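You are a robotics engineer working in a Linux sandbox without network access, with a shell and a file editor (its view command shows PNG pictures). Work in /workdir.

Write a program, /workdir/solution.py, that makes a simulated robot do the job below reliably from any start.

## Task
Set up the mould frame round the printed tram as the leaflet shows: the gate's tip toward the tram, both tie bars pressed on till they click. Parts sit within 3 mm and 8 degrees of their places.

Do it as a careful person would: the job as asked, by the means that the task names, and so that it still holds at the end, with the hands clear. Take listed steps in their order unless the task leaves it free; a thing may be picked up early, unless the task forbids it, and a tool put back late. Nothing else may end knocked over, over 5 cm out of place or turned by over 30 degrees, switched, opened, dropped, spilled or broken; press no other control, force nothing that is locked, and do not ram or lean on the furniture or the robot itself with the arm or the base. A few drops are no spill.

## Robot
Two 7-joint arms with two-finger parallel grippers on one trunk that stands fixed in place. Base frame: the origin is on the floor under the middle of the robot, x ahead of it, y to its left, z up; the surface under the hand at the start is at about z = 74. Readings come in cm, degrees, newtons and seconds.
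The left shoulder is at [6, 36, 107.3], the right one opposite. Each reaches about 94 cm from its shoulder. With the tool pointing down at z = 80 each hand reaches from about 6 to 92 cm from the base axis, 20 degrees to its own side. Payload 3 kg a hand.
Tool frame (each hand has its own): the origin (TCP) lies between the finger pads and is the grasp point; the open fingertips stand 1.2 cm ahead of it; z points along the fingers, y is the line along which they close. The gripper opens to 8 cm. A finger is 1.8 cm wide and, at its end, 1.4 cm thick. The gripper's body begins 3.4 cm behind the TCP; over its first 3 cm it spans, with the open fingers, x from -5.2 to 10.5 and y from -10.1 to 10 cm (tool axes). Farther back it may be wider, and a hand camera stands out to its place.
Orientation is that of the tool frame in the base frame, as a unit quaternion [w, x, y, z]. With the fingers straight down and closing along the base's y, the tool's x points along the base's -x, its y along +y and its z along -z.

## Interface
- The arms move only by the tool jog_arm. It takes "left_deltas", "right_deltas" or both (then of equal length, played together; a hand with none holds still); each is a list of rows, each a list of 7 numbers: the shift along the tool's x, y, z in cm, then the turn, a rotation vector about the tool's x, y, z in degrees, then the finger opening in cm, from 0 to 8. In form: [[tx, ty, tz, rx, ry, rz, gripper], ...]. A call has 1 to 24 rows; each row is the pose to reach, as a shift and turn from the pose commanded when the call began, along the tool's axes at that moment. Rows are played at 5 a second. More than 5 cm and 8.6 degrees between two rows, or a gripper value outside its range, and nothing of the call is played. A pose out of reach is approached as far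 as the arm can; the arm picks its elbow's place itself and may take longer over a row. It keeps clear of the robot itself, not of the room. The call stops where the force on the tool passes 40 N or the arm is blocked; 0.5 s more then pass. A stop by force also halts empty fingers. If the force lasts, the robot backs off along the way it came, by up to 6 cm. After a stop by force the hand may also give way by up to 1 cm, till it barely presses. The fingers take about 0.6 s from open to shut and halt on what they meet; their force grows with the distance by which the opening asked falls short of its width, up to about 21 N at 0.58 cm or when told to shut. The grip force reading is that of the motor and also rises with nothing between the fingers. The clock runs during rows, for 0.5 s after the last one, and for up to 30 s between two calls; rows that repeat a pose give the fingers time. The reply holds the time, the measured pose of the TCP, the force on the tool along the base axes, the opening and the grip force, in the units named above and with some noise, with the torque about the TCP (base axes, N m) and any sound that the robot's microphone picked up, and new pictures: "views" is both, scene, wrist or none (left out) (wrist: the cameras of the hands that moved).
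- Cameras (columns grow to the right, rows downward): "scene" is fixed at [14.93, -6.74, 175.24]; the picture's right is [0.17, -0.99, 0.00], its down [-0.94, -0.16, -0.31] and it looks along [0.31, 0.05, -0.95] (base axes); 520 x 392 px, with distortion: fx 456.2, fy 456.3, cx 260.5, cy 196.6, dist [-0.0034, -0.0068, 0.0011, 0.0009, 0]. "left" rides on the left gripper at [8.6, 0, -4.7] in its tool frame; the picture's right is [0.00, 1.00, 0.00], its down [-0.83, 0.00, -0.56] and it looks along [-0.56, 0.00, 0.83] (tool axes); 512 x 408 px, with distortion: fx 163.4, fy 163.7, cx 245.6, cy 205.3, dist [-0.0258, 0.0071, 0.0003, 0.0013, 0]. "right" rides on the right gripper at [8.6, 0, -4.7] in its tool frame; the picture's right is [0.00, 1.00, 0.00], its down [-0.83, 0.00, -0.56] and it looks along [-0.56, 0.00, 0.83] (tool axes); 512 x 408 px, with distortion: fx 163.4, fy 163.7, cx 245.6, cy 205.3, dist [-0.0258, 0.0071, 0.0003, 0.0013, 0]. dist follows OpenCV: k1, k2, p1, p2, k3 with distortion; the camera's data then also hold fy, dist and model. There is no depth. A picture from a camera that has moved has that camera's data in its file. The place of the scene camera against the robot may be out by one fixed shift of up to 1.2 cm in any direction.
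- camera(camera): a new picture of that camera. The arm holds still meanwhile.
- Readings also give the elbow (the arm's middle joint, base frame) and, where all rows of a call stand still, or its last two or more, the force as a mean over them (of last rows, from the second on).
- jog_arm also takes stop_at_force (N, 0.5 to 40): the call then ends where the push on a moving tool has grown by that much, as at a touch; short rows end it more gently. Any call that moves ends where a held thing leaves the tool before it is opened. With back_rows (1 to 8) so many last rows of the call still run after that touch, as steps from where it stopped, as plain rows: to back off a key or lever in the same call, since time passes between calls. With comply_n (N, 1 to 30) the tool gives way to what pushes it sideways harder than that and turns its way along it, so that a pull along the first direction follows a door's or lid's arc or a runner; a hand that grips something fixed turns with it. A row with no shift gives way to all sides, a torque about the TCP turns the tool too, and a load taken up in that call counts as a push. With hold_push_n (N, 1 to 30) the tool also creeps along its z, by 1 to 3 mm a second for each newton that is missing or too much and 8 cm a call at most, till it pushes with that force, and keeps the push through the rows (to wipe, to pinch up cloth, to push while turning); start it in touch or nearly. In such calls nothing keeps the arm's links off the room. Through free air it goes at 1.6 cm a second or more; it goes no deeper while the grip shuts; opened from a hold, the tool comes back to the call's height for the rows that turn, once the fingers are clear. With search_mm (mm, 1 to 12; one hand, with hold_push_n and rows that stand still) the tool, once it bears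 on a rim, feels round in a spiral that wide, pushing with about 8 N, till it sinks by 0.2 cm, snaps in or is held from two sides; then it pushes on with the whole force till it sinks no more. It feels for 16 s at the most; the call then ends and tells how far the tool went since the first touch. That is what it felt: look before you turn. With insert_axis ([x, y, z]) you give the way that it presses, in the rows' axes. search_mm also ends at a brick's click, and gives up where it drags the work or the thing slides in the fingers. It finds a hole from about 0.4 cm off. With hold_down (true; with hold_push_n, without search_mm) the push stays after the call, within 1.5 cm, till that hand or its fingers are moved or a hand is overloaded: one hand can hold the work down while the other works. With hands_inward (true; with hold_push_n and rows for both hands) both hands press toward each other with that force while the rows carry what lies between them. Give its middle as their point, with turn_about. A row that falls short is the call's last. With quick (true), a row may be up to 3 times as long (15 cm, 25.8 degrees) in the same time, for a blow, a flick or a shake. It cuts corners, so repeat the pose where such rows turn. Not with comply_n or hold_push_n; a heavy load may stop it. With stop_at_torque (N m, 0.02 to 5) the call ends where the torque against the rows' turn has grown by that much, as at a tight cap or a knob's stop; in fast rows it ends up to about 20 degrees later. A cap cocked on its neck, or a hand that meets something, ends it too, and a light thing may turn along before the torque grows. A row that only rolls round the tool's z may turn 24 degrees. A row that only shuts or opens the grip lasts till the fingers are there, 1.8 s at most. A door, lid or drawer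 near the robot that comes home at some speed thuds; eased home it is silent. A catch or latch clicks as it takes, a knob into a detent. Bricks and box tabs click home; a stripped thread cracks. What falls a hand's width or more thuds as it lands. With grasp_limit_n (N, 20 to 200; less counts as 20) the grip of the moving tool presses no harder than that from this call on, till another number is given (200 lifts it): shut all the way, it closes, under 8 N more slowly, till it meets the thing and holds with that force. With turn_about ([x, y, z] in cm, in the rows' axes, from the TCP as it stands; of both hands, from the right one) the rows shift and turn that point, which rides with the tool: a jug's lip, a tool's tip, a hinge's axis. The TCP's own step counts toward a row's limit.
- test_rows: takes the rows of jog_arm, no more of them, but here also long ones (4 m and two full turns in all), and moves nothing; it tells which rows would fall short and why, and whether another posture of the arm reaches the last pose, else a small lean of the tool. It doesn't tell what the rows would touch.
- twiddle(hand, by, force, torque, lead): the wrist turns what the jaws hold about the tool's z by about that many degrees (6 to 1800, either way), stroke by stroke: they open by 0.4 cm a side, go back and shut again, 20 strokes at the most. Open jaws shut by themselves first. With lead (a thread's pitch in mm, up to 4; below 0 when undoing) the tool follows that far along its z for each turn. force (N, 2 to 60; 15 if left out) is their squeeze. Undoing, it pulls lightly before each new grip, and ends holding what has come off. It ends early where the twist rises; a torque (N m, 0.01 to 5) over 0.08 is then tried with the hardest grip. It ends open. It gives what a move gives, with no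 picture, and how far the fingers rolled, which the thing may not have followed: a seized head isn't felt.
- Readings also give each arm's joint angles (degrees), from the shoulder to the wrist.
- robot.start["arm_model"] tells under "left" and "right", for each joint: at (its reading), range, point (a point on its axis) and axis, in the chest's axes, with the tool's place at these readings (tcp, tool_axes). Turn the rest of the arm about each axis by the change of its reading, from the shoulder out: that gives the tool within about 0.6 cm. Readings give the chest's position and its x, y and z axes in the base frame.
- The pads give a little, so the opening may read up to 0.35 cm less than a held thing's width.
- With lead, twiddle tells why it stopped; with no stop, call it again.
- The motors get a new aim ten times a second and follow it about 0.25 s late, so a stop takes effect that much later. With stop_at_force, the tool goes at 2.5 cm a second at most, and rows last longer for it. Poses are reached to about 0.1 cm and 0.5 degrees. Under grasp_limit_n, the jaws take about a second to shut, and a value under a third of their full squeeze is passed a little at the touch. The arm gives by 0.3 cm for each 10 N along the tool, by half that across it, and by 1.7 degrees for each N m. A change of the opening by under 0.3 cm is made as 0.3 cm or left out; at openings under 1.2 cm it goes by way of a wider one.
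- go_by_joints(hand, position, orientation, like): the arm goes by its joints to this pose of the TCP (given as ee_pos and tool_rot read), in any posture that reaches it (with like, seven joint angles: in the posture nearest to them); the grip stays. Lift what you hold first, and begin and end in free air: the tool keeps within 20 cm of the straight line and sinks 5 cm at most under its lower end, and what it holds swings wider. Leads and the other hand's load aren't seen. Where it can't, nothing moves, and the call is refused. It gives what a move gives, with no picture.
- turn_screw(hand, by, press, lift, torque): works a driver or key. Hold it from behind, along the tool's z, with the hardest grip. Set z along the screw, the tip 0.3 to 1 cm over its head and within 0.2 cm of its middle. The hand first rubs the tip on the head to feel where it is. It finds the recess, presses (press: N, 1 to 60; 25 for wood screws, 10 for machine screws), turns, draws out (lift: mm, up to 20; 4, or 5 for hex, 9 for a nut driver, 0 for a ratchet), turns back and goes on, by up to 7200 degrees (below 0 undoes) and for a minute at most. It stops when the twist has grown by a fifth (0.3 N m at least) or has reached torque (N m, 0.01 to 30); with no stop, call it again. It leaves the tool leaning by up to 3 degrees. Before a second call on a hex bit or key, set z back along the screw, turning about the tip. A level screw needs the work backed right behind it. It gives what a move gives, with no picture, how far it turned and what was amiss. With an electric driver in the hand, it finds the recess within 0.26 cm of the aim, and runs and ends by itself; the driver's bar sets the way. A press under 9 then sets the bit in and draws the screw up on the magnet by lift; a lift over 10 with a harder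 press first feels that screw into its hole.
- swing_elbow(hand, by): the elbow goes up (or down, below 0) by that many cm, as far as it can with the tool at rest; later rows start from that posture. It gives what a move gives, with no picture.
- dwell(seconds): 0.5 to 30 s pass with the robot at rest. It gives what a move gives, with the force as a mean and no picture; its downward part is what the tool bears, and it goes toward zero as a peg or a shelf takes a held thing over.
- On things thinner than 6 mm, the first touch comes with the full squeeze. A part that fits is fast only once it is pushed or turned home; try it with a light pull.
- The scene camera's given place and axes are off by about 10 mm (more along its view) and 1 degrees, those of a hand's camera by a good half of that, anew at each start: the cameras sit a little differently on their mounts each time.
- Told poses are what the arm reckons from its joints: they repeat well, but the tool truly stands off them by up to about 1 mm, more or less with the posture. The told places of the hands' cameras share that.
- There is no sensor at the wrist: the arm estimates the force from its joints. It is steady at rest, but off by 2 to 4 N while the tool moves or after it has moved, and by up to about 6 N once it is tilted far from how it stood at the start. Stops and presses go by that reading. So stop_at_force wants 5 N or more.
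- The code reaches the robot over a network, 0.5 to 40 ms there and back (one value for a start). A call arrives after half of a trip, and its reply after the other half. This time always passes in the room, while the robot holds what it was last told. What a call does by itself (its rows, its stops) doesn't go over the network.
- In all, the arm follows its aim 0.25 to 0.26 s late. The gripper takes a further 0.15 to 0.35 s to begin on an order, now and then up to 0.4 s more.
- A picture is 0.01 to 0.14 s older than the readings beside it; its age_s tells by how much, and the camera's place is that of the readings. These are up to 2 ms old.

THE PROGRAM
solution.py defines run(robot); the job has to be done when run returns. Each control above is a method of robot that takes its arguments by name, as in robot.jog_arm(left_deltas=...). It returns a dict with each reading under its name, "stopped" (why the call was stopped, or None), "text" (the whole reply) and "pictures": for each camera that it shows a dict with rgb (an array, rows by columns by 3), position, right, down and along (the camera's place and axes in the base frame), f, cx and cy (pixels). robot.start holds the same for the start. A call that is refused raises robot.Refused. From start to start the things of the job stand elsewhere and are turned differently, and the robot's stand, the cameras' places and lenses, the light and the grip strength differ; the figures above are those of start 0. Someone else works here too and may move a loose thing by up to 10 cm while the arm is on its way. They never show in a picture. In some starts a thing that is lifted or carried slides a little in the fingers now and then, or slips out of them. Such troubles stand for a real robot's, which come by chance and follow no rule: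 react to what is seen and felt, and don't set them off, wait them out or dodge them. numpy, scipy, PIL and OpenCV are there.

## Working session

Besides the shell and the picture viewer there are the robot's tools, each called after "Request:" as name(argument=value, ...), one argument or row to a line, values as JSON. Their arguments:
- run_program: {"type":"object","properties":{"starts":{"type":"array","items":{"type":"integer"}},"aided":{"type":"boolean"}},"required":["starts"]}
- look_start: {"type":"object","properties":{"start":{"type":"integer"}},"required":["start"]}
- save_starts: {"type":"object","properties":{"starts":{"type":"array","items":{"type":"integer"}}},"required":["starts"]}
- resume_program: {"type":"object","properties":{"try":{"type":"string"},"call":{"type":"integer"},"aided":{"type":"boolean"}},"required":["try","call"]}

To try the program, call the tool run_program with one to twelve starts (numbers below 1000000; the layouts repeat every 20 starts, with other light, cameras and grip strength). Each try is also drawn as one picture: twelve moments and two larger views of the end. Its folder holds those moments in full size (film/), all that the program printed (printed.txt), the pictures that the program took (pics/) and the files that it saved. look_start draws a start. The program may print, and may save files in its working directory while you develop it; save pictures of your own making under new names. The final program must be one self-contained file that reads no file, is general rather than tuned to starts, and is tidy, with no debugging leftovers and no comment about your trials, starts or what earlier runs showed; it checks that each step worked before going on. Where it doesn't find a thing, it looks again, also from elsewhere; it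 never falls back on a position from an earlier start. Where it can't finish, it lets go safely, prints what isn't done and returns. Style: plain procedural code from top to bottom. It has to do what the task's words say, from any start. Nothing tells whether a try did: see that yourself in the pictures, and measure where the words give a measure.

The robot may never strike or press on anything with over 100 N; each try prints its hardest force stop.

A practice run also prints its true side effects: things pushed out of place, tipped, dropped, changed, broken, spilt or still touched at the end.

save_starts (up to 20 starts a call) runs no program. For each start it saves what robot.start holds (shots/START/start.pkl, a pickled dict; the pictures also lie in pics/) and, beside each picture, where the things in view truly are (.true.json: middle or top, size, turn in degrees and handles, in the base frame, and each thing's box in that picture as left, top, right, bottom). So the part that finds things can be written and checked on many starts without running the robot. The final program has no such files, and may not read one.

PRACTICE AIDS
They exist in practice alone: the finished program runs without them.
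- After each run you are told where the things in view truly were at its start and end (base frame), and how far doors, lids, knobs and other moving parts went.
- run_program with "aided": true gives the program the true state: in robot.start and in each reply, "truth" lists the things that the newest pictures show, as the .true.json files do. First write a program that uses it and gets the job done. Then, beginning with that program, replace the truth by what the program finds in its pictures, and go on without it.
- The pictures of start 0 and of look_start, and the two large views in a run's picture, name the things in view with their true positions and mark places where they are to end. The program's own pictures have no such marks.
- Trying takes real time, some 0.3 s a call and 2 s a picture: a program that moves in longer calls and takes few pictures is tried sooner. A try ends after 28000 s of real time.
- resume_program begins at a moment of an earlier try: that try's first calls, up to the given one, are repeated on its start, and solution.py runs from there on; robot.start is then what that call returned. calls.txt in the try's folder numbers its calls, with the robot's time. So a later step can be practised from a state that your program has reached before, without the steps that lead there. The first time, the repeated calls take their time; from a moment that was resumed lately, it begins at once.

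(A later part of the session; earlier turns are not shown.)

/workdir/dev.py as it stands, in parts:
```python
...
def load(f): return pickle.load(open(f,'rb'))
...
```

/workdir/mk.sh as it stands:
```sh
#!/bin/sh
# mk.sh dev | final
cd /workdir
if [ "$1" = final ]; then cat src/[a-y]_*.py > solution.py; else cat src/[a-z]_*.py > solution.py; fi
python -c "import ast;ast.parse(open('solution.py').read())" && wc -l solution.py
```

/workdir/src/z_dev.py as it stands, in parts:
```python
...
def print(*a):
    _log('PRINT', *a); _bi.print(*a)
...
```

```bash
cd /workdir && cat src/k_pick.py src/y_run.py src/z_dev.py; cat hooks/mkresume.py hooks/drop.py
```

```text
# ---------------------------------------------------------------- handling a loose part

def come_down(part, hand, tool, opening):
    """Brings the fingers down beside a part, checking on the way that it lies as was thought.
    Tool is the pose to reach, in the part's axes. Returns the pictures taken on the way."""
    job.focus = centre(part)[:2]
    views = [side_view(hand, part)] if "wall" in part.kind else []
    travel(hand, shift(z=7) @ resting(part) @ tool, opening)
    before, views = part.pose, views + [take_view(hand)]
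    score = refit(part, views)
    if "wall" not in part.kind and rest_of(part.pose) == 0:
        for rival in find(part.kind, views, besides(part), job.focus, 4, 1):
            if rival.score > score + 0.1:
                part.pose = rival.pose
                raise Setback("it lies otherwise than it seemed to")
    check(score > FAINT and apart(before, part.pose) < 0.8, "it is not where it was seen")
    goal = resting(part) @ tool
    move(hand, shift(z=7) @ goal)
    lower(hand, goal)
    if apply(part.pose, SHAPES[part.kind].corners)[:, 2].max() < TABLE + 0.8:  # a thin part is taken right at the table
        creep(hand, shift(z=-0.5) @ goal, 5, 0.15)
        jog(hand, [shift(z=0.04) @ job.aim[hand]] * 2)
    return views


def pick(plan):
    """Grips a part and lifts it."""
    part, hand = plan.part, plan.hand
    views = come_down(part, hand, plan.grip, plan.opening) + [take_view(hand)]
    before = part.pose
    check(refit(part, views) > FAINT and apart(before, part.pose) < 0.4, "it is not between the fingers")
    width = set_opening(hand, 0)
    if not plan.width - 0.3 < width < plan.span + 0.2:
        set_opening(hand, plan.opening)
        raise Setback("the fingers did not shut on it")
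    if width > 0.6 * plan.width + 0.4 * plan.span:
        plan.hold = plan.grip
    offset = to_row(inverse(tool_pose(hand)) @ (part.pose if plan.goal is not None else resting(part)) @ plan.grip)
    plan.in_hand = from_row(offset * [1, 0, 1, 0, 1, 0]) @ inverse(plan.hold)
    job.things, job.load, job.taken = besides(part), plan, part
    move(hand, shift(z=3) @ job.aim[hand], 1.0)


def push(plan):
    """Pushes a part over the table with the closed fingertips."""
    part, hand = plan.part, plan.hand
    start, end = (inverse(resting(part)) @ pose for pose in (plan.start, plan.end))
    come_down(part, hand, start, 0)
    start, end = (resting(part) @ pose for pose in (start, end))
    job.things = besides(part)
    short = creep(hand, end, 12)
    creep(hand, shift(*0.5 * unit(start[:3, 3] - end[:3, 3])) @ job.aim[hand])
    check(short < 1, "it does not slide")


def release(opening):
    hand, job.load = job.load.hand, None
    set_opening(hand, opening)
    move(hand, shift(z=7) @ tool_pose(hand), 2.0)


def set_down(place):
    """Sets the held part down in the open, or an upright wall back where it stood."""
    load = job.load
    if "wall" in load.part.kind and load.goal is not None:
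        spot = after = load.part.pose
    else:
        spot, after = open_spot(load, place, make_room(job.things))
    tool = spot @ inverse(load.in_hand)
    travel(load.hand, shift(z=2.5) @ tool, 0, 6)
    creep(load.hand, shift(z=-0.3) @ tool, 6)
    job.left = make_thing(load.part.kind, after)
    job.focus = centre(job.left)[:2]
    release(load.opening)


# ---------------------------------------------------------------- putting a part in its place

ENTRY = {  # the height over its place at which a part can first meet the frame
    "bed": STUD - PLATE, "cone": 0.6, "tram": 0.5, "gate": 0.5,
    "long wall": STUD - PLATE, "short wall": STUD - PLATE, "tie bar": STUD - POST,
}


def seen_place(view, kind, place, others):
    """Where a view shows a place to be: by the base, and for the parts that go on the bed, by the bed."""
    base = make_thing("base", job.base[view.hand])
    base.pose, _ = fit(base, [view], others[1:], (0.15, 0.15, 0.1, 0.2, 0.2, 0.3), (4, 3, 2, 1.5))
    if kind not in ("cone", "tram", "gate"):
        return upright(base.pose @ place)
    bed = make_thing("bed", base.pose @ PLACES["bed"][0])
    rest = [base] + [thing for thing in others[1:] if thing.kind != "bed"]
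    bed.pose, _ = fit(bed, [view], rest, (0.1, 0.1, 0.05, 0.1, 0.1, 0.3), (3, 2, 1.5))
    return upright(bed.pose @ inverse(PLACES["bed"][0]) @ place)


def seen_in_hand(view, load):
    """Where a view shows the held part to be, which may have slid down between the fingers."""
    def judged(drop, spread):
        trial = make_thing(load.part.kind, shift(z=-drop) @ expected)
        trial.pose, support = fit(trial, [view], job.things, spread, (4, 3, 2, 1.5), view.tool)
        return trial.pose, support * np.sqrt(max(colour_match(trial, [view], job.things), 0))

    expected = view.tool @ load.in_hand
    best, merit = judged(0, (0.04, 0.05, 0.05, 0.2, 0.3, 0.4))
    merit = max(merit + 0.05, 0.4)
    for drop in (0.25, 0.5, 0.75) if "wall" not in load.part.kind else ():
        pose, score = judged(drop, (0.005, 0.05, 0.3, 0.2, 0.1, 0.4))
        if score > merit and expected[2, 3] - pose[2, 3] > 0.1:
            best, merit = pose, score
    return best


def line_up(load, place):
    """Brings the held part to just over its place, by sight. Returns the tool's pose for the part in its place."""
    hand, kind = load.hand, load.part.kind
    target = job.base[hand] @ place
    travel(hand, shift(z=max(ENTRY[kind] + 2, 5)) @ target @ inverse(load.in_hand), 0, 10)
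    for _ in range(2):
        view = take_view(hand)
        held = make_thing(kind, seen_in_hand(view, load))
        load.in_hand = inverse(view.tool) @ held.pose
        goal = seen_place(view, kind, place, job.things + [held]) @ inverse(load.in_hand)
        move(hand, shift(z=job.aim[hand][2, 3] - goal[2, 3]) @ goal)
        creep(hand, shift(z=ENTRY[kind] + 0.5) @ goal)
    return goal


def seat(load, goal):
    """Lowers the held part till it bears on something, feeling for its place where it catches early."""
    hand, wall = load.hand, "wall" in load.part.kind
    home = 1.2 if wall else 0.3  # a wall's slide in the fingers does not show
    if wall and creep(hand, shift(z=POST - PLATE - 0.2) @ goal) < 0.4:
        for along in (0.15, -0.15, 0):
            jog(hand, [shift(z=POST - PLATE - 0.2) @ goal @ shift(along)] * 2)
    if creep(hand, shift(z=-0.15) @ goal) > home + 0.15:
        bear_down(hand, 10, 1, search_mm=2.5, insert_axis=(-goal[2, :3]).tolist())
    elif not job.reply["stopped"]:
        creep(hand, shift(z=-1.3) @ goal, 6, 0.15)
    height = tool_pose(hand)[2, 3] - goal[2, 3]
    if not -1 < height < home:
        creep(hand, shift(z=ENTRY[load.part.kind] + 0.5) @ goal)
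        raise Setback("it does not go in")


def press_home(hand, part):
    """Presses on the middle of a tie bar with the closed fingertips. Returns whether it clicked."""
    top = part.pose @ shift(z=SHAPES[part.kind].high[2] + 1.2)
    tool = min((top @ turn("z", angle) @ DOWN for angle in (0, 180)),
               key=lambda pose: posture_cost(hand, pose) + 0.01 * gap(pose, job.aim[hand])[1])
    job.opening[hand] = 0
    move(hand, shift(z=3) @ tool)
    creep(hand, shift(z=-0.2) @ tool)
    for force in (25, 30):
        if not job.clicked:
            bear_down(hand, force, 2.4)
    move(hand, shift(z=7) @ tool, 2.0)
    return job.clicked


def in_place(part, view):
    """Whether a view shows a part sitting in its place."""
    others = besides(part)
    part.pose = seen_place(view, part.kind, part.place, others + [part])
    pose, support = fit(part, [view], others, (0.2, 0.2, 0.1, 2, 2, 2 * (part.kind != "cone")), (4, 3, 2, 1.5))
    distance, angle = gap(part.pose, pose)
    return support > 0.55 and distance < 0.3 and angle < 6


def put_in(load):
    """Puts the held part in its place, lets go and checks that it sits there."""
    hand, part = load.hand, load.part
    place = inverse(job.things[0].pose) @ load.goal
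    goal = line_up(load, place)
    job.focus, job.clicked = goal[:2, 3], False
    seat(load, goal)
    part.pose = goal @ load.in_hand
    release(release_opening(load))
    part.place = place
    job.things.append(part)
    if part.kind == "tie bar":
        seated = job.clicked or press_home(hand, part)
    else:
        seated = "wall" not in part.kind and in_place(part, take_view(hand)) or any(
            in_place(part, side_view(hand, part, angles)) for angles in ((90, 60, 120, -90), (-90, -60, -120, 45)))
    if not seated:
        job.things = besides(part)
        raise Setback("it does not sit in its place")


# ---------------------------------------------------------------- the job

def choose(kind, place):
    """The cheapest plan for any loose part of a kind: a grasp or, where that is awkward, a push. None if there is none."""
    best = None
    for planner in (plan_grasp, plan_push):
        for part in loose(kind):
            best = planner(part, place, make_room(besides(part)), best.cost if best else 20) or best
        if best and best.cost < 7:
            break
    return best


def fill(kind, place):
    """Gets a part of a kind into a place, looking again after each setback. Returns whether it is there."""
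    everywhere = job.things[0].pose[:2, 3] + np.array([(-4, 22), (14, 14), (-8, 0), (14, -14), (-4, -22)])
    for attempt in range(14):
        plan = None
        try:
            if job.load:
                set_down(place)
            if attempt:
                look_again(np.array([job.focus]))
            if not loose(kind) or attempt == 7:
                look_again(everywhere)
            check(loose(kind), "it is not to be seen")
            job.focus = loose(kind)[0].pose[:2, 3]
            plan = choose(kind, place)
            check(plan, "there is no room for the hand beside it")
            untangle(plan.hand)
            if hasattr(plan, "end"):
                push(plan)
                continue
            pick(plan)
            if plan.goal is not None:
                put_in(plan)
                return True
        except (Setback, job.robot.Refused) as setback:
            print(f"{kind}: {setback}")
            job.failed += [plan.start] if plan else []
    return False


def withdraw(place):
    """Sets down whatever is held and takes both hands clear."""
    for _ in range(3):
        try:
            if job.load:
                set_down(place)
            for hand in sorted(SIDE, key=lambda hand: gap(job.aim[hand], parking(hand))[0]):
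                travel(hand, parking(hand), 8.0, 24)
            return
        except (Setback, job.robot.Refused) as setback:
            print(f"withdrawing: {setback}")


def run(robot):
    job.robot, job.reply = robot, robot.start
    job.aim = {hand: tool_pose(hand) for hand in SIDE}
    job.opening = {hand: 8.0 for hand in SIDE}
    job.mount = {hand: np.eye(4) for hand in SIDE}
    job.base, job.things, job.failed, job.clicked = {}, [], [], False
    job.surroundings, job.load, job.taken, job.left = np.zeros(MAP_SIZE, np.float32), None, None, None
    steps = [(kind, place) for kind, places in PLACES.items() for place in places]
    for nearer in (0, 5, -4):
        try:
            survey(nearer)
            break
        except (Setback, robot.Refused) as setback:
            print(f"survey: {setback}")
    if job.things:
        job.focus = job.things[0].pose[:2, 3]
        while steps and fill(*steps[0]):
            steps.pop(0)
    withdraw(steps[0][1] if steps else None)
    print("Not done: " + ", ".join(kind for kind, _ in steps) if steps else "The mould frame is set up.")


# ======== development hooks (not part of the final program)
import pickle as _pk, time as _tm, sys as _sys, re as _re, builtins as _bi
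np.set_printoptions(suppress=True, linewidth=200, precision=2)
_n = [0]; _calls = [0]; _fits = []
_logf = open('log.txt', 'w')
def _names():
    f = _sys._getframe(3); names = []
    while f and len(names) < 2:
        if f.f_code.co_name[0] not in '<_' and f.f_code.co_name not in ('fit', 'jog', 'wrapped'): names.append(f.f_code.co_name)
        f = f.f_back
    return names
def _log(*a):
    _bi.print('#%d' % _calls[0], '<'.join(_names()), *a, file=_logf, flush=True)
def print(*a):
    _log('PRINT', *a); _bi.print(*a)
def _show(T): return '(%.2f %.2f %.2f|%.1f t%.1f)' % (*T[:3, 3], np.degrees(np.arctan2(T[1, 0], T[0, 0])), np.degrees(np.arccos(min(1, abs(T[2, 2])))))
_make_view = make_view
def make_view(hand, picture, tool, opening):
    v = _make_view(hand, picture, tool, opening)
    v.n = _n[0]; _n[0] += 1
    p = {k: x for k, x in picture.items() if k != 'rgb'}
    p['png'] = cv2.imencode('.png', picture['rgb'])[1]
    p['load'] = job.load and (job.load.part.kind, job.load.in_hand); p['call'] = _calls[0]
    _pk.dump((hand, p, tool, opening, [(t.kind, t.pose, t.place) for t in job.things]), open('view%03d.pkl' % v.n, 'wb'))
    return v
_fit = fit; _slides = []
def fit(thing, views, others, spread, reaches, frame=None, *a, **k):
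    T, s = _fit(thing, views, others, spread, reaches, frame, *a, **k)
    who = _sys._getframe(1).f_code.co_name
    if who == 'judged': _slides.append((s, T))
    elif who not in ('best_fit', 'walls_in', 'find_base', 'free_fit'):
        F = shift(*thing.pose[:3, 3]) if frame is None else frame
        _fits.append((thing.kind, thing.pose, T, [v.n for v in views], [(t.kind, t.pose) for t in others], spread, reaches, frame))
        _log('fit%d' % (len(_fits) - 1), thing.kind, 'v%d' % views[-1].n, _show(T), 'd', to_row(inverse(F) @ T @ inverse(thing.pose) @ F), 's%.2f' % s)
    return T, s
_seen = seen_in_hand
def seen_in_hand(view, load):
    _slides.clear(); T = _seen(view, load)
    d = lambda T: to_row(inverse(view.tool) @ T @ inverse(load.in_hand))
    s1, T1 = max(_slides[1:] or _slides, key=lambda x: x[0])
    _fits.append((load.part.kind, view.tool @ load.in_hand, T, [view.n], [(t.kind, t.pose) for t in job.things]))
    _log('HAND fit%d' % (len(_fits) - 1), load.part.kind, 'v%d' % view.n, 'H0 %.2f' % _slides[0][0], d(_slides[0][1])[[0, 1, 5]], 'H1 %.2f' % s1, d(T1)[[0, 2, 4]], '' if T is _slides[0][1] else 'SLID %s' % d(T)[[0, 2, 4]])
    return T
_jog = jog
def jog(hand, poses, **o):
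    r = None
    try:
        r = _jog(hand, poses, **o)
        return r
    finally:
        snd = [l for l in job.reply['text'].split('\n') if l.strip() and not _re.match(r'time|left_|right_|chest|stopped|stops so|.*joints allow', l)]
        if o or r or snd or _sys._getframe(1).f_code.co_name != 'move':
            why = _re.sub(r'stopped in row \d+ \(\w+ hand\): ', '', job.reply['stopped'] or '')
            _log('jog', hand[0], ' '.join('%s=%s' % (k[:6], x) for k, x in o.items() if k != 'insert_axis'), _show(tool_pose(hand)), 'miss', tool_pose(hand)[:3, 3] - poses[-1][:3, 3], 'F', reading(hand, 'wrist_force'), 'w%.2f' % reading(hand, 'grip_width'), 'TOUCH' if 'as much as' in why else why[:110], snd or '')
def _wrap(name, text):
    f = globals()[name]
    def wrapped(*a, **k):
        t = _tm.process_time(); r = f(*a, **k); t = _tm.process_time() - t
        s = text(r, *a)
        if s: _log(name.upper(), s, '%.0fs' % t if t > 2 else '')
        return r
    globals()[name] = wrapped
def _plan(p, kind, *a):
    if not p: return kind + ' NONE ' + ' '.join(_show(t.pose) for t in loose(kind))
    if hasattr(p, 'grip'): return '%s %s %s cost %.1f grip %s open %.1f %s' % (kind, _show(p.part.pose), p.hand, p.cost, _show(p.grip), p.opening, 'TURN %d lean %.0f' % (p.pitch, np.degrees(np.arcsin(p.start[2, 0]))) if hasattr(p, 'pitch') else 'RELAY' if p.goal is None else '')
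    return '%s %s %s cost %.1f PUSH %s to %s' % (kind, _show(p.part.pose), p.hand, p.cost, _show(p.start), _show(p.end))
_wrap('choose', _plan)
_wrap('refit', lambda r, t, v: '%s %.2f' % (t.kind, r))
_wrap('in_place', lambda r, t, v: '%s %s' % (t.kind, r))
_wrap('find', lambda r, kind, *a: kind + ' ' + ' '.join('%s%.2f' % (_show(t.pose), t.score) for t in r))
_wrap('find_rack', lambda r, *a: 'rack ' + ' '.join('%s%s%.2f' % (t.kind[0], _show(t.pose) if t.kind == 'block' else '', t.score) for t in r))
_wrap('untangle', lambda r, h: '%s %s' % (h[0], reading(h, 'joint angles').round()))
_wrap('open_spot', lambda r, *a: _show(r[0]))
def _lie(t): return '%s (%.2f %.2f %.2f) rest%d tilt %.0f s%.2f' % (t.kind, *centre(t), rest_of(t.pose), np.degrees(np.arccos(np.clip(t.pose[2, 2], -1, 1))), getattr(t, 'score', 0))
def _true(kind, n):
    name = {'bed': 'parting bed', 'cone': 'locating cone', 'tram': 'printed tram', 'gate': 'pouring gate', 'long wall': 'long mould wall', 'short wall': 'short mould wall', 'tie bar': 'tie bar'}[kind]
    return [t for t in _truth.get(n, []) if t['name'] == name]
_lying = []
def _found(r, g, V, others):
    _lying.append((g.kind, g.pose, r.pose, [v.n for v in V], [(t.kind, t.pose) for t in others]))
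    T = min(_true(g.kind, V[0].n), key=lambda t: np.linalg.norm(centre(r) - t['centre']), default=None)
    return 'L%d v%d+%d ' % (len(_lying) - 1, V[0].n, len(V)) + _lie(r) + (' TRUE %s tilt %s' % (T['centre'], T['tilt']) if T else '')
_wrap('find_lying', _found)
class _Robot:
    def __init__(s, r): s.r = r; s.start = r.start; s.Refused = r.Refused
    def __getattr__(s, name):
        def call(**k):
            _calls[0] += 1
            r = getattr(s.r, name)(**k)
            _bi.print('#%d' % _calls[0], name, r.get('text'), file=_raw, flush=True)
            if r.get('truth') and name == 'camera': _truth[_n[0]] = r['truth']
            return r
        return call
_raw = open('raw.txt', 'w'); _truth = {}
_run = run
def run(robot):
    try:
        _run(_Robot(robot))
    finally:
        _pk.dump({k: x for k, x in vars(job).items() if k in ('mount', 'base')}, open('job.pkl', 'wb'))
        _pk.dump(_lying, open('lying.pkl', 'wb'))
        _pk.dump((_fits, _truth), open('fits.pkl', 'wb'))
        np.savez_compressed('maps.npz', s=job.surroundings, m=getattr(job, 'mat', 0))
"""usage: mkresume.py run view_no [python expr executed at resume]; appends a state-restoring hook to solution.py"""
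import sys,pickle,base64,zlib,numpy as np,json
d='/workdir/runs/'+sys.argv[1]; n=int(sys.argv[2]); extra=sys.argv[3] if len(sys.argv)>3 else ''
st=pickle.load(open('/workdir/shots/%d/start.pkl'%(int(sys.argv[1].split('start')[1])%20),'rb'))
m=np.load(d+'/maps.npz')
S=dict(job=pickle.load(open(d+'/job.pkl','rb')),s=m['s'].astype(np.float16),m=m['m'],things=pickle.load(open(d+'/view%03d.pkl'%n,'rb'))[4],
       start={k:st[k] for k in ('arm_model','chest position')})
open('/workdir/solution.py','a').write('''
# ======== resume hook (development only)
import base64 as _b64, zlib as _zl
_S = _pk.loads(_zl.decompress(_b64.b64decode(%r)))
def survey(nearer):
    for k, x in _S['job'].items(): setattr(job, k, x)
    job.surroundings, job.mat = _S['s'].astype(np.float32), _S['m']
    for k, x in _S['start'].items(): job.robot.start.setdefault(k, x)
    for k, T, pl in _S['things']: t = make_thing(k, T); t.place = pl; job.things.append(t)
    job.opening = {h: float(np.clip(reading(h, 'grip_width'), 0, 8)) for h in SIDE}
_fill0 = fill; _first = [True]; _ONLY = []
def fill(kind, place):
    if any(t.kind == kind and t.place is not None and apart(t.place, place) < 0.5 for t in job.things): return True
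    if _first[0]:
        _first[0] = False
        low = min(SIDE, key=lambda h: abs(job.aim[h][1, 3]))
        job.focus = job.aim[low][:2, 3]
        %s
        look_again(np.array([job.focus]))
    if _ONLY and kind not in _ONLY: return False
    return _fill0(kind, place)
'''%(base64.b64encode(zlib.compress(pickle.dumps(S))).decode(),extra))

# ======== drop hook (development only)
_rng = np.random.default_rng(int(abs(1000 * np.sin(_tm.time()))))
_dropped = {}
_DROP = {'bed': 1, 'cone': 3, 'tram': 1, 'gate': 1, 'long wall': 2, 'short wall': 2, 'tie bar': 2}
_jog2 = jog
def jog(hand, poses, **o):
    load = job.load
    if load and load.hand == hand and not o and getattr(load, 'goal', None) is not None:
        kind = load.part.kind
        if not hasattr(load, 'rows'):
            want = _dropped.get(kind, 0) < _DROP.get(kind, 0) and job.__dict__.get('fresh', True)
            load.rows = int(_rng.integers(3, 20)) if want else 10 ** 6
        if load.rows < len(poses):
            k = load.rows; batch = poses[:k + 3][:22]
            rows = [[*map(float, to_row(inverse(job.aim[hand]) @ p)), 0.0 if i < k else min(load.width + 2, 8.0)] for i, p in enumerate(batch)]
            job.reply = job.robot.jog_arm(**{f"{hand}_deltas": rows})
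            job.aim[hand] = batch[-1]; job.opening[hand] = 8.0
            _dropped[kind] = _dropped.get(kind, 0) + 1; job.fresh = False
            job.load, job.focus = None, tool_pose(hand)[:2, 3]
            _log('DROP', kind, _show(tool_pose(hand)))
            raise Setback("it slipped out of the fingers")
        load.rows -= len(poses)
    return _jog2(hand, poses, **o)
_fill = fill
def fill(kind, place):
    job.fresh = True
    return _fill(kind, place)
```

```bash
cd /workdir && grep -n "stops so far" runs/020_start60/raw.txt | head -3; grep -c "" runs/020_start60/calls.txt; grep -n "stops so far" runs/019_start60/raw.txt | head -3; sed -n '290,360p' runs/020_start60/calls.txt | cut -c1-160; cat runs/020_start60/log.txt | cut -c1-220 | head -70
```

```text
411
290 424.8 s jog_arm
291 424.9 s camera
292 425.9 s jog_arm
293 429.4 s jog_arm
294 429.5 s camera
295 430.9 s jog_arm
296 432.4 s jog_arm
297 433.4 s jog_arm
298 435.6 s jog_arm
299 437.1 s jog_arm
300 441.2 s jog_arm
301 445.4 s jog_arm
302 445.5 s camera
303 447.1 s jog_arm
304 447.1 s camera
305 448.8 s jog_arm
306 448.8 s camera
307 456.8 s jog_arm
308 458.9 s jog_arm
309 459.0 s camera
310 462.0 s jog_arm
311 462.0 s camera
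312 465.1 s jog_arm
313 465.1 s camera
314 468.2 s jog_arm
315 468.2 s camera
316 473.8 s jog_arm
317 477.8 s jog_arm
318 482.2 s jog_arm
319 482.2 s camera
320 483.8 s jog_arm
321 484.8 s jog_arm
322 484.8 s camera
323 485.9 s jog_arm
324 489.4 s jog_arm
325 490.6 s jog_arm
326 491.6 s jog_arm
327 491.6 s camera
328 493.2 s jog_arm
329 494.6 s jog_arm
330 497.4 s jog_arm
331 500.5 s jog_arm
332 501.7 s jog_arm
333 503.6 s jog_arm
334 505.2 s jog_arm
335 506.8 s jog_arm
336 508.4 s jog_arm
337 511.7 s jog_arm
338 511.7 s camera
339 513.5 s jog_arm
340 513.5 s camera
341 515.1 s jog_arm
342 515.2 s camera
343 519.3 s jog_arm
344 519.4 s camera
345 522.4 s jog_arm
346 522.5 s camera
347 525.5 s jog_arm
348 525.5 s camera
349 528.5 s jog_arm
350 528.6 s camera
351 532.3 s jog_arm
352 535.1 s jog_arm
353 535.1 s camera
354 538.3 s jog_arm
355 538.4 s camera
356 539.4 s jog_arm
357 543.1 s jog_arm
358 543.2 s camera
359 544.8 s jog_arm
360 546.3 s jog_arm
#0 look_again<fill UNTANGLE l [  8. -50. -41. 147. -32.  77. -14.] 
#8 refit<look_again fit0 block v2 (41.55 17.29 73.98|117.9 t0.3) d [ 0.01  0.12  0.1   0.02 -0.21 -0.05] s0.86
#8 refit<look_again fit1 block v2 (41.52 17.26 74.03|117.9 t0.2) d [-0.02 -0.03  0.05 -0.05 -0.02  0.01] s0.84
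#8 look_again<fill REFIT block 0.79 
#8 refit<look_again fit2 short wall v2 (39.45 16.08 74.90|118.0 t0.1) d [-0.02  0.01  0.1  -0.06  0.09 -0.17] s0.72
#8 refit<look_again fit3 short wall v2 (39.44 16.08 74.92|117.8 t0.1) d [-0.01 -0.    0.02 -0.04 -0.02 -0.18] s0.84
#8 look_again<fill REFIT short wall 0.84 
#8 refit<look_again fit4 tie bar v2 (41.43 -10.20 73.99|65.9 t0.4) d [-0.03  0.16 -0.   -0.02 -0.09  0.02] s0.84
#8 refit<look_again fit5 tie bar v2 (41.43 -10.20 74.00|65.9 t0.5) d [ 0.   -0.01  0.    0.06 -0.04  0.03] s0.98
#8 look_again<fill REFIT tie bar 0.96 
#8 find_rack<look_again FIND block (41.52 17.24 74.06|117.9 t0.1)0.71 (26.17 -11.59 74.01|0.2 t0.0)0.24 (26.14 14.90 74.01|0.0 t0.1)0.16 
#8 look_again<fill FIND_RACK rack b(41.52 17.23 74.07|117.9 t0.1)0.71 s0.84 
#17 locate<look_again FIND_LYING L0 v3+4 short wall (44.03 3.09 74.31) rest2 tilt 90 s0.93 TRUE [44.1, 3.0, 74.2] tilt 90 4s
#17 fill<fill CHOOSE short wall (41.74 4.22 74.31|-116.1 t90.0) right cost 0.6 grip (0.00 -1.35 1.11|90.0 t70.0) open 6.8 TURN 90 lean -20 
#17 fill<fill UNTANGLE r [-24. -38. -17. 148. -11.  69. -33.] 
#24 refit<come_down fit6 short wall v8 (41.81 4.08 74.28|-116.2 t90.0) d [ 0.08 -0.14 -0.03  0.04 -0.02 -0.06] s0.74
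#24 refit<come_down fit7 short wall v8 (41.84 4.06 74.28|-116.2 t89.7) d [ 0.03 -0.02  0.    0.21  0.28  0.05] s0.83
#24 come_down<pick REFIT short wall 0.83 
#26 creep<lower jog r stop_a=8 (42.82 3.50 75.58|153.9 t19.9) miss [-0.02 -0.07 -0.03] F [-1.   1.7  1.8] w6.79  
#27 creep<come_down jog r stop_a=5 (42.81 3.54 75.51|153.8 t20.1) miss [-0.03 -0.03  0.4 ] F [-1.9  1.5  1. ] w6.79 TOUCH 
#28 come_down<pick jog r  (42.81 3.55 75.51|153.8 t20.1) miss [ 0.    0.01 -0.04] F [-1.8  1.2  1.2] w6.79  
#29 refit<pick fit8 short wall v9 (41.82 4.07 74.30|-116.1 t89.6) d [-0.02  0.01  0.02 -0.07  0.11  0.01] s0.74
#29 refit<pick fit9 short wall v9 (41.83 4.06 74.30|-116.2 t89.5) d [ 0.01 -0.01  0.   -0.01  0.08 -0.03] s0.81
#29 pick<fill REFIT short wall 0.52 
#30 set_opening<pick jog r  (42.81 3.56 75.51|153.8 t20.1) miss [ 0.    0.02 -0.04] F [-1.8  1.3  1. ] w5.25  
#31 set_down<fill OPEN_SPOT (47.00 -19.00 79.10|-120.0 t0.0) 
#35 creep<set_down jog r stop_a=6 (48.07 -19.58 77.98|150.7 t69.9) miss [0.01 0.03 0.28] F [-3.8  1.7  2.4] w5.25 TOUCH 
#36 set_opening<release jog r  (48.07 -19.58 77.98|150.5 t69.9) miss [0. 0. 0.] F [-4.   1.6  1.4] w6.76  
#37 look_again<fill UNTANGLE r [  6.  39.   0. 106.  34.  99.  20.] 
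#44 refit<look_again fit10 tie bar v12 (41.49 -10.39 74.06|65.9 t0.5) d [ 0.06 -0.19  0.06 -0.14  0.05 -0.06] s0.97
#44 refit<look_again fit11 tie bar v12 (41.49 -10.39 74.07|65.9 t0.5) d [ 0.   -0.    0.01 -0.17  0.05 -0.02] s0.92
#44 look_again<fill REFIT tie bar 0.91 
#44 find_rack<look_again FIND block (26.24 -32.22 74.01|0.0 t0.2)0.57 
#44 look_again<fill FIND_RACK rack b(26.24 -32.22 74.01|0.0 t0.2)0.57 
#52 locate<look_again FIND_LYING L1 v13+4 short wall (46.93 -18.96 76.58) rest0 tilt 0 s0.73 TRUE [46.9, -18.9, 76.5] tilt 180 3s
#52 fill<fill CHOOSE short wall (39.44 16.08 74.92|117.8 t0.1) right cost 1.4 grip (0.00 0.00 4.55|180.0 t0.0) open 1.8  
#52 fill<fill UNTANGLE r [ -14.   12.   34.  144.  -14.   27. -160.] 
#57 refit<come_down fit12 short wall v18 (39.54 15.92 74.87|118.2 t0.1) d [ 0.1  -0.16 -0.05  0.01 -0.13  0.34] s0.83
#57 refit<come_down fit13 short wall v18 (39.53 15.92 74.84|118.1 t0.0) d [-0.01  0.   -0.03  0.06  0.01 -0.08] s0.92
#57 come_down<pick REFIT short wall 0.89 
#59 creep<lower jog r stop_a=8 (39.52 15.87 79.39|-62.0 t0.4) miss [-0.01 -0.05  0.  ] F [-3.5  0.5  2.1] w1.80  
#60 refit<pick fit14 short wall v19 (39.53 15.93 74.85|118.0 t0.0) d [ 0.    0.    0.01 -0.02  0.03 -0.07] s0.92
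#60 refit<pick fit15 short wall v19 (39.54 15.93 74.84|118.1 t0.1) d [ 0.   -0.   -0.01 -0.02 -0.07  0.05] s0.97
#60 pick<fill REFIT short wall 0.97 
#61 set_opening<pick jog r  (39.53 15.89 79.40|-62.0 t0.3) miss [-0.   -0.03  0.01] F [-4.1  1.5  1.4] w0.32  
#65 line_up<put_in HAND fit16 short wall v20 H0 0.90 [-0.01 -0.05  0.04] H1 0.90 [-0.01 -0.02  0.01] 
#65 seen_place<line_up fit17 base v20 (52.87 -0.03 73.98|-89.8 t0.1) d [ 0.05  0.02 -0.02 -0.01 -0.12  0.17] s0.88
#67 creep<line_up jog r stop_a=8 (52.88 -7.23 86.18|-179.5 t0.3) miss [ 0.03 -0.01 -0.01] F [-1.8 -0.4  0.4] w0.32  
#68 line_up<put_in HAND fit18 short wall v21 H0 0.99 [-0.   -0.01  0.02] H1 0.99 [-0.   -0.02 -0.03] 
#68 seen_place<line_up fit19 base v21 (52.82 -0.05 73.98|-89.9 t0.1) d [ 0.    0.01 -0.02 -0.01 -0.07  0.11] s0.88
#70 creep<line_up jog r stop_a=8 (52.87 -7.23 86.18|179.9 t0.3) miss [ 0.08 -0.01  0.01] F [-1.5  0.2  0.9] w0.32  
#71 creep<seat jog r stop_a=8 (52.87 -7.21 84.88|180.0 t0.3) miss [0.08 0.01 0.13] F [-2.8  1.2  0.7] w0.32 TOUCH 
#72 seat<put_in jog r  (52.70 -7.28 84.80|179.9 t0.2) miss [ 0.06 -0.06  0.05] F [0.2 1.8 0.3] w0.32  
#73 seat<put_in jog r  (52.86 -7.22 84.69|180.0 t0.6) miss [-0.08  0.   -0.06] F [-5.5  0.8  0.9] w0.32  
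#74 seat<put_in jog r  (52.84 -7.22 84.68|180.0 t0.5) miss [ 0.05  0.   -0.07] F [-3.5  0.   1.2] w0.32  
#75 creep<seat jog r stop_a=8 (52.82 -7.23 79.80|-180.0 t0.4) miss [ 0.03 -0.01  0.26] F [-3.6 -0.5  1.8] w0.32 TOUCH 
#76 set_opening<release jog r  (52.82 -7.22 79.80|-180.0 t0.4) miss [0.   0.01 0.  ] F [-3.5 -0.4  1.9] w1.33  
#80 seen_place<in_place fit20 base v22 (52.81 -0.07 74.01|-90.0 t0.1) d [-0.01 -0.01  0.01  0.04  0.05  0.01] s0.87
#80 in_place<put_in fit21 short wall v22 (52.82 -7.24 75.20|-0.1 t0.3) d [ 0.01  0.06  0.01 -0.27  0.16 -0.12] s0.85
#80 put_in<fill IN_PLACE short wall True 
#80 fill<fill CHOOSE short wall (46.93 -18.96 74.03|-120.0 t0.0) right cost 1.6 grip (0.00 0.00 4.55|-0.0 t10.0) open 1.8  
#80 fill<fill UNTANGLE r [ 16.  14.  10. 132.  -4.  34. -60.] 
#85 refit<come_down fit22 short wall v24 (46.90 -18.94 74.02|-119.5 t0.6) d [-0.03  0.02 -0.01  0.29  0.55  0.46] s0.89
#85 refit<come_down fit23 short wall v24 (46.88 -18.93 74.01|-119.6 t1.0) d [-0.02  0.01 -0.01  0.16  0.35 -0.1 ] s0.97
#85 come_down<pick REFIT short wall 0.97 
#87 creep<lower jog r stop_a=8 (46.94 -18.94 78.55|-119.6 t10.0) miss [ 0.02  0.01 -0.01] F [-1.7 -1.2  1.1] w1.77  
#88 refit<pick fit24 short wall v25 (46.89 -18.93 74.02|-119.2 t1.2) d [ 0.   -0.01  0.01  0.03  0.2   0.41] s0.78
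#88 refit<pick fit25 short wall v25 (46.88 -18.93 74.01|-119.1 t1.1) d [-0.    0.   -0.01 -0.12 -0.12  0.11] s0.81
#88 pick<fill REFIT short wall 0.81 
#89 set_opening<pick jog r  (46.94 -18.94 78.56|-119.6 t10.0) miss [ 0.02  0.01 -0.  ] F [-1.6 -1.2  1.2] w0.35  
```

```bash
cd /workdir && ls runs/021_start60 runs/020_start60 | head -80; sed -n '340,370p' runs/021_start60/calls.txt | cut -c1-200; cat ev.py dv.py ed.py
```

```text
runs/020_start60:
calls.txt
film
film.png
fits.pkl
job.pkl
log.txt
lying.pkl
maps.npz
pics
printed.txt
raw.txt
solution.py
view000.pkl
view001.pkl
view002.pkl
view003.pkl
view004.pkl
view005.pkl
view006.pkl
view007.pkl
view008.pkl
view009.pkl
view010.pkl
view011.pkl
view012.pkl
view013.pkl
view014.pkl
view015.pkl
view016.pkl
view017.pkl
view018.pkl
view019.pkl
view020.pkl
view021.pkl
view022.pkl
view023.pkl
view024.pkl
view025.pkl
view026.pkl
view027.pkl
view028.pkl

runs/021_start60:
calls.txt
film
film.png
fits.pkl
job.pkl
log.txt
lying.pkl
maps.npz
pics
printed.txt
raw.txt
solution.py
view000.pkl
view001.pkl
view002.pkl
view003.pkl
340 512.6 s camera
341 514.3 s jog_arm
342 514.4 s camera
343 518.6 s jog_arm
344 518.7 s camera
345 521.7 s jog_arm
346 521.7 s camera
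347 524.8 s jog_arm
348 524.8 s camera
349 527.8 s jog_arm
350 527.9 s camera
351 532.6 s jog_arm
352 534.4 s jog_arm
353 535.5 s jog_arm
354 535.5 s camera
355 536.9 s jog_arm
356 537.8 s jog_arm
357 539.1 s jog_arm
358 539.2 s camera
359 540.7 s jog_arm
360 541.6 s jog_arm
361 543.0 s jog_arm
362 543.0 s camera
363 544.6 s jog_arm
364 547.8 s jog_arm
365 548.9 s jog_arm
366 549.0 s camera
367 550.0 s jog_arm
368 551.8 s jog_arm
369 555.1 s jog_arm
"""events of runs"""
import sys,glob,re,pickle,numpy as np
for d in sorted(sum([glob.glob('/workdir/runs/%s*'%a) for a in sys.argv[1:]],[])):
    L=open(d+'/log.txt').read().split('\n'); out=[]; kind=''
    for l in L:
        n=l.split(' ')[0]
        m=re.search(r'CHOOSE (\w+)',l)
        if m:
            kind=m.group(1)
            if 'RELAY' in l: out.append(n+' relay '+kind)
            if 'PUSH' in l: out.append(n+' push '+kind)
        if 'PRINT' in l and 'set up' not in l: out.append(n+' '+l.split('PRINT ')[1])
        if 'search=' in l: out.append(n+' search '+kind+('' if 'it sank' in l else '!'))
        if '40 N' in l: out.append(n+' FORCE')
        if 'SLID' in l: out.append(n+' slid '+kind)
        if 'IN_PLACE' in l and 'False' in l: out.append(n+' notseen '+kind)
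        if 'thud' in l: out.append(n+' thud')
    _,TR=pickle.load(open(d+'/fits.pkl','rb')); cz=''
    for n in sorted(TR,reverse=True):
        c=[t['centre'][2] for t in TR[n] if t.get('name')=='locating cone']
        if len(c)==3: cz='cones@v%d/%d %s'%(n,max(TR),c); break
    print(d.split('/')[-1],'DONE' if any('set up' in l for l in L) else 'FAILED',cz,'; '.join(out))
"""offline helpers on top of the sources"""
import glob, pickle, json, sys, time, os
src=''.join(open(f).read() for f in sorted(glob.glob('/workdir/src/[a-y]_*.py')))
exec(compile(src,'sol','exec'),globals())
np.set_printoptions(suppress=True,linewidth=200,precision=2)
job.mount={h:np.eye(4) for h in SIDE}
def oldview(f,hand,opening=8):
    p=pickle.load(open(f,'rb')); T=shift(*p['pose'][0]); T[:3,:3]=p['pose'][1]
    v=make_view(hand,p,T,opening); v.area=open_area(v); return v
def survey_views(s):
    d=glob.glob(f'/workdir/runs/00[89]_start{s}')[0]
    return {n:oldview(f'{d}/{n}.pkl','right' if n[0]=='r' else 'left') for n in['r0','r1','l0','l1']}
KN={'parting bed':'bed','printed tram':'tram','pouring gate':'gate','locating cone':'cone','long mould wall':'long wall','short mould wall':'short wall','tie bar':'tie bar','slotted block':'block'}
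def from_truth(t):
    k=KN[t['name']]; T=shift(*t['centre'][:2],t['foot_top_z'][0])@turn('z',t['yaw']+(90 if k=='tie bar' else 0))
    if k=='gate': T=T@shift(0.99)
    return make_thing(k,T)
def truth(s):
    out={}
    for f in glob.glob(f'/workdir/shots/{s%20}/pics/*.true.json'):
        for t in json.load(open(f))['things']:
            if t['name'] in KN: out[(t['name'],tuple(t['centre']))]=from_truth(t)
    return list(out.values())
def yaw_of(T): return np.degrees(np.arctan2(T[1,0],T[0,0]))
def show(T): return '(%.2f %.2f %.2f | %.1f tilt %.1f)'%(*T[:3,3],yaw_of(T),np.degrees(np.arccos(min(1,abs(T[2,2])))))
def overlay(v,things,others=(),sc=3,pad=15,crop=True,text=''):
    im=cv2.resize(np.clip(v.image,0,255).astype(np.uint8),None,fx=sc,fy=sc,interpolation=cv2.INTER_CUBIC); U=[]
    c,_=cv2.findContours(cv2.resize(v.area,None,fx=sc,fy=sc,interpolation=cv2.INTER_NEAREST),cv2.RETR_LIST,cv2.CHAIN_APPROX_SIMPLE); cv2.drawContours(im,c,-1,(255,0,255),1)
    for t in things:
        P,_=visible_edges(v,t,[o for o in list(things)+list(others) if o is not t]); uv=project(v,P); U.append(uv)
        for q in (uv+0.5)*sc-0.5: cv2.circle(im,(int(q[0]*16),int(q[1]*16)),12,(0,255,255),-1,cv2.LINE_AA,4)
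    U=np.vstack(U) if U else []
    if crop and len(U):
        a=np.maximum(U.min(0)-pad,0)*sc; b=np.minimum(U.max(0)+pad,[512,408])*sc
        im=im[int(a[1]):int(b[1]),int(a[0]):int(b[0])].copy()
    if text: cv2.putText(im,text,(3,14),0,0.5,(255,255,0),1)
    return im
def tile(ims,cols,f='/workdir/v/a.png',W=None):
    ims=[i for i in ims if i.size]
    if W: ims=[cv2.resize(i,None,fx=W/max(i.shape[:2]),fy=W/max(i.shape[:2]),interpolation=cv2.INTER_AREA) for i in ims]
    H=max(i.shape[0] for i in ims); W=max(i.shape[1] for i in ims)
    ims=[cv2.copyMakeBorder(i,0,H-i.shape[0],0,W-i.shape[1],0) for i in ims]
    while len(ims)%cols: ims.append(ims[0]*0)
    cv2.imwrite(f,np.vstack([np.hstack(ims[i:i+cols]) for i in range(0,len(ims),cols)])[...,::-1])
def loadview(d,n):
    hand,p,tool,op,mount=pickle.load(open(f'{d}/view{n:03d}.pkl','rb'))
    p['rgb']=cv2.imdecode(p['png'],1); v=make_view(hand,p,tool,op); v.area=open_area(v); v.n=n; return v
def loadrun(d,upto=1000):
    d=d if '/' in d else '/workdir/runs/'+d
    for k,x in pickle.load(open(d+'/job.pkl','rb')).items(): setattr(job,k,x)
    return [loadview(d,n) for n in range(min(upto,len(glob.glob(d+'/view*.pkl'))))]
def hmap(H,top=20):
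    im=cv2.applyColorMap(np.clip(np.sqrt(np.maximum(H,0)/top)*255,0,255).astype(np.uint8),cv2.COLORMAP_TURBO)[::-1,::-1,::-1]
    return np.ascontiguousarray(im)
def loadview(d,n):
    hand,p,tool,op,things=pickle.load(open(f'{d}/view{n:03d}.pkl','rb'))
    p['rgb']=cv2.imdecode(p['png'],1); v=make_view(hand,p,tool,op); v.area=open_area(v); v.n=n
    v.things=[make_thing(k,T) for k,T,_ in things] if isinstance(things,list) else []; return v
def rundir(d):
    d=d if '/' in d else '/workdir/runs/'+d
    for k,x in pickle.load(open(d+'/job.pkl','rb')).items(): setattr(job,k,x)
    return d
def sub(path, old, new, count=1):
    path='/workdir/src/'+path
    s=open(path).read(); assert old in s, (path, old[:60]); open(path,'w').write(s.replace(old,new,count))
def between(path, a, b, new):
    path='/workdir/src/'+path
    s=open(path).read(); i=s.index(a); j=s.index(b,i) if b else len(s); open(path,'w').write(s[:i]+new+s[j:])
```

```bash
cd /workdir && python - <<'E'
import pickle
_,TR=pickle.load(open('runs/020_start60/fits.pkl','rb'))
for t in TR[max(TR)]: print(t)
E
python - <<'E'
s=open('/workdir/ev.py').read()
s=s.replace("            if 'PUSH' in l:","            if 'TURN' in l: out.append(n+' turn '+kind+' '+l.split('TURN ')[1].split(' ')[0])\n            if 'PUSH' in l:")
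s=s.replace("        if 'thud' in l:","        if ' DROP ' in l: out.append(n+' DROP')\n        if 'thud' in l:")
s=s.replace("    print(d.split","""    if TR:
        last={}
        for n in sorted(TR):
            for name in {t['name'] for t in TR[n]}: last[name]=[t for t in TR[n] if t['name']==name]
        cz+=''.join(' TILT %s %s'%(k,t['tilt']) for k,ts in last.items() for t in ts if t.get('tilt',0)>5)
    print(d.split""")
open('/workdir/ev.py','w').write(s)
E
python ev.py 019 020; grep -n "slipped\|CHOOSE" runs/019_start65/log.txt | cut -c1-200 | sed -n 1,30p; grep -n "slipped\|CHOOSE" runs/019_start71/log.txt | cut -c1-200 | tail -8
```

```text
{'name': 'parting bed', 'centre': [52.8, 0.0, 76.3], 'size': [13.9, 5.7, 2.3], 'yaw': -90.0, 'tilt': 0, 'foot_top_z': [75.2, 77.5]}
{'name': 'printed tram', 'centre': [52.8, 0.6, 77.4], 'size': [5.2, 2.0, 2.2], 'yaw': 90.0, 'tilt': 0, 'foot_top_z': [76.3, 78.4]}
{'name': 'pouring gate', 'centre': [52.8, -4.0, 77.2], 'size': [3.8, 1.8, 1.9], 'yaw': -90.0, 'tilt': 0, 'foot_top_z': [76.3, 78.2]}
{'name': 'locating cone', 'centre': [54.7, -2.8, 77.6], 'size': [1.4, 1.4, 1.7], 'yaw': -151.0, 'tilt': 0, 'foot_top_z': [76.8, 78.5]}
{'name': 'locating cone', 'centre': [51.0, 4.7, 77.6], 'size': [1.4, 1.4, 1.7], 'yaw': 19.0, 'tilt': 0, 'foot_top_z': [76.8, 78.5]}
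{'name': 'locating cone', 'centre': [54.6, 4.6, 77.6], 'size': [1.4, 1.4, 1.7], 'yaw': -49.0, 'tilt': 0, 'foot_top_z': [76.8, 78.5]}
{'name': 'long mould wall', 'centre': [56.0, 0.0, 77.7], 'size': [13.6, 0.4, 5.1], 'yaw': -90.0, 'tilt': 0, 'foot_top_z': [75.2, 80.3]}
{'name': 'long mould wall', 'centre': [49.7, 0.0, 77.7], 'size': [13.6, 0.4, 5.1], 'yaw': -90.0, 'tilt': 0, 'foot_top_z': [75.2, 80.3]}
{'name': 'short mould wall', 'centre': [52.8, -7.2, 77.7], 'size': [5.4, 0.4, 5.1], 'yaw': 180.0, 'tilt': 0, 'foot_top_z': [75.2, 80.3]}
{'name': 'short mould wall', 'centre': [52.8, 7.2, 77.7], 'size': [5.4, 0.4, 5.1], 'yaw': 180.0, 'tilt': 180, 'foot_top_z': [75.2, 80.3]}
{'name': 'tie bar', 'centre': [66.0, 23.9, 74.6], 'size': [1.8, 8.1, 1.3], 'yaw': -35.0, 'tilt': 0, 'foot_top_z': [74.0, 75.3]}
{'name': 'tie bar', 'centre': [41.5, -10.3, 74.6], 'size': [1.8, 8.1, 1.3], 'yaw': -24.0, 'tilt': 0, 'foot_top_z': [74.0, 75.3]}
{'name': 'slotted block', 'centre': [41.5, 17.0, 74.9], 'size': [8.0, 17.6, 1.8], 'yaw': -62.0, 'tilt': 0, 'foot_top_z': [74.0, 75.8]}
{'name': 'mould leaflet', 'centre': [82.8, -1.9, 87.3], 'size': [42.0, 19.3, 26.5], 'yaw': -85.0, 'tilt': 0, 'foot_top_z': [74.0, 100.5]}
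{'name': 'yellow lead', 'centre': [43.6, 59.0, 74.3], 'corners': [[36.4, 61.5, 74.2], [36.9, 56.4, 74.2], [53.0, 55.7, 74.7], [53.0, 62.3, 74.7]], 'top_z': 74.7}
{'name': 'dust filter', 'centre': [51.8, -35.5, 75.0], 'size': [3.4, 3.4, 2.0], 'yaw': 90.0, 'tilt': 0, 'foot_top_z': [74.0, 76.0]}
019_start60 FAILED cones@v259/259 [77.6, 77.6, 77.6] TILT short mould wall 90 TILT green plug 90 #176 relay gate; #298 short wall: it slipped out of the fingers; #369 short wall: it is not to be seen; #409 short wall: it is not to be seen; #448 short wall: it is not to be seen; #486 short wall: it is not to be seen; #524 short wall: it is not to be seen; #565 short wall: it is not to be seen; #603 short wall: it is not to be seen; #641 short wall: it is not to be seen; #679 short wall: it is not to be seen; #723 short wall: it is not to be seen; #725 Not done: short wall, tie bar, tie bar
019_start63 DONE cones@v99/99 [77.6, 77.6, 77.6] TILT green plug 90 #76 search bed; #157 tram: the fingers did not shut on it; #186 relay gate; #375 push tie; #411 search tie
019_start64 DONE cones@v94/94 [77.6, 77.6, 77.6] TILT yellow plug 90 TILT yellow plug 90 TILT green plug 90 #152 search cone; #314 relay tie; #361 push tie; #399 search tie
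019_start65 DONE cones@v101/101 [77.6, 77.6, 77.6] TILT printed tram 84 TILT green plug 90 #163 tram: it slipped out of the fingers; #180 tram: it slipped out of the fingers; #208 search tram!; #212 notseen tram; #380 relay tie; #419 search tie
019_start70 DONE cones@v93/93 [77.6, 77.6, 77.6] TILT green plug 90 #125 search cone; #196 search gate; #348 tie bar: the hand met something on its way down; #355 push tie
019_start71 FAILED cones@v159/159 [77.6, 77.6, 77.6] TILT tie bar 180 TILT green plug 90 #100 search cone; #149 relay tram; #366 relay tie; #377 tie bar: it slipped out of the fingers; #402 search tie!; #404 tie bar: it does not go in; #436 search tie!; #438 tie bar: it does not go in; #503 search tie!; #505 tie bar: it does not go in; #537 search tie!; #539 tie bar: it does not go in; #543 FORCE; #570 search tie!; #572 tie bar: it does not go in; #604 search tie!; #606 tie bar: it does not go in; #638 search tie!; #640 tie bar: it does not go in; #674 search tie!; #676 tie bar: it does not go in; #687 Not done: tie bar
020_start60 FAILED cones@v28/28 [77.6, 77.6, 77.6] TILT short mould wall 180 TILT green plug 90 #17 turn short 90; #113 Not done: tie bar, tie bar
48:#55 fill<run CHOOSE bed (55.20 -15.84 73.98|-76.2 t0.2) right cost 0.3 grip (0.00 0.00 1.45|-0.0 t0.0) open 7.1  
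71:#80 fill<run CHOOSE cone (35.43 -22.47 74.07|-5.8 t0.2) right cost 0.2 grip (0.00 0.00 1.35|-105.0 t0.0) open 2.8  
97:#103 fill<run CHOOSE cone (40.90 -7.60 73.96|-3.3 t0.1) right cost 0.2 grip (0.00 0.00 1.35|-90.0 t0.0) open 2.8  
123:#126 fill<run CHOOSE cone (34.04 -17.94 74.07|0.2 t0.1) right cost 0.2 grip (0.00 0.00 1.35|-105.0 t0.0) open 2.8  
149:#149 fill<run CHOOSE tram (35.22 -28.09 73.96|43.2 t0.2) left cost 1.2 grip (0.00 0.00 1.90|-0.0 t0.0) open 3.4  
160:#163 fill<run PRINT tram: it slipped out of the fingers
163:#172 fill<run CHOOSE tram (39.05 -29.28 74.08|16.9 t0.1) right cost 0.2 grip (0.00 0.00 1.90|180.0 t0.0) open 3.4  
174:#180 fill<run PRINT tram: it slipped out of the fingers
177:#189 fill<run CHOOSE tram (38.46 -27.04 73.96|16.9 t0.1) right cost 0.2 grip (0.00 0.00 1.90|180.0 t0.0) open 3.4  
208:#215 fill<run CHOOSE gate (37.91 6.45 73.92|136.6 t0.3) left cost 0.8 grip (0.00 0.00 1.90|180.0 t0.0) open 3.2  
234:#241 fill<run CHOOSE long wall (49.51 26.93 74.80|78.9 t0.0) left cost 1.5 grip (0.00 0.00 5.00|-0.0 t0.0) open 1.8  
260:#270 fill<run CHOOSE long wall (54.03 26.02 74.80|78.9 t0.0) left cost 1.5 grip (0.00 0.00 5.00|-0.0 t0.0) open 1.8  
285:#300 fill<run CHOOSE short wall (40.45 28.70 74.80|79.1 t0.0) left cost 1.5 grip (0.00 0.00 4.55|-0.0 t10.0) open 1.8  
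310:#327 fill<run CHOOSE short wall (44.98 27.84 74.80|78.8 t0.0) left cost 1.5 grip (0.00 0.00 4.55|-0.0 t10.0) open 1.8  
335:#354 fill<run CHOOSE tie bar (39.08 14.13 73.99|118.8 t0.2) left cost 0.3 grip (0.00 0.00 1.35|-0.0 t0.0) open 3.2  
358:#380 fill<run CHOOSE tie bar (62.46 33.86 73.90|161.7 t0.3) left cost 7.8 grip (2.00 -0.00 1.90|30.0 t10.0) open 4.1 RELAY 11s
377:#401 fill<run CHOOSE tie bar (63.14 24.97 73.98|135.9 t0.1) left cost 0.2 grip (0.00 0.00 1.35|-0.0 t0.0) open 3.2  
336:#384 fill<run CHOOSE tie bar (54.95 26.16 74.01|19.5 t0.1) left cost 0.3 grip (0.00 0.00 1.35|180.0 t0.0) open 3.2  
366:#418 fill<run CHOOSE tie bar (49.01 17.07 74.09|89.6 t0.3) left cost 0.2 grip (0.00 0.00 1.35|-0.0 t0.0) open 3.2  
404:#485 fill<run CHOOSE tie bar (51.09 -19.01 74.12|89.9 t0.9) right cost 0.3 grip (0.00 0.00 1.35|180.0 t0.0) open 3.2  
431:#519 fill<run CHOOSE tie bar (65.04 -18.92 73.98|45.3 t0.1) right cost 0.3 grip (0.00 0.00 1.35|180.0 t0.0) open 3.2  
458:#552 fill<run CHOOSE tie bar (50.90 -18.97 74.04|45.1 t0.1) right cost 0.3 grip (0.00 0.00 1.35|180.0 t0.0) open 3.2  
485:#586 fill<run CHOOSE tie bar (65.07 -19.05 73.98|89.9 t0.2) right cost 0.4 grip (0.00 0.00 1.35|180.0 t0.0) open 3.2  
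512:#620 fill<run CHOOSE tie bar (49.02 -18.92 74.08|44.8 t0.2) right cost 0.3 grip (0.00 0.00 1.35|180.0 t0.0) open 3.2  
539:#656 fill<run CHOOSE tie bar (48.92 -19.05 74.05|89.7 t0.1) right cost 0.3 grip (0.00 0.00 1.35|180.0 t0.0) open 3.2  
```

```bash
cd /workdir && cat > rs.sh <<'E'
#!/bin/sh
# rs.sh run call [extra] : dev build that resumes at a call with the things known at the next view
cd /workdir
V=$(python - "$1" "$2" <<'P'
import sys,glob,pickle
for n,f in enumerate(sorted(glob.glob('runs/%s/view*.pkl'%sys.argv[1]))):
    if pickle.load(open(f,'rb'))[1]['call']>int(sys.argv[2]): print(n); break
P
)
./mk.sh dev; python hooks/mkresume.py $1 $V "$3"; echo view $V
E
chmod +x rs.sh; ./rs.sh 019_start65 163 "_ONLY.append('tram')"
```

```text
1793 solution.py
view 46
```

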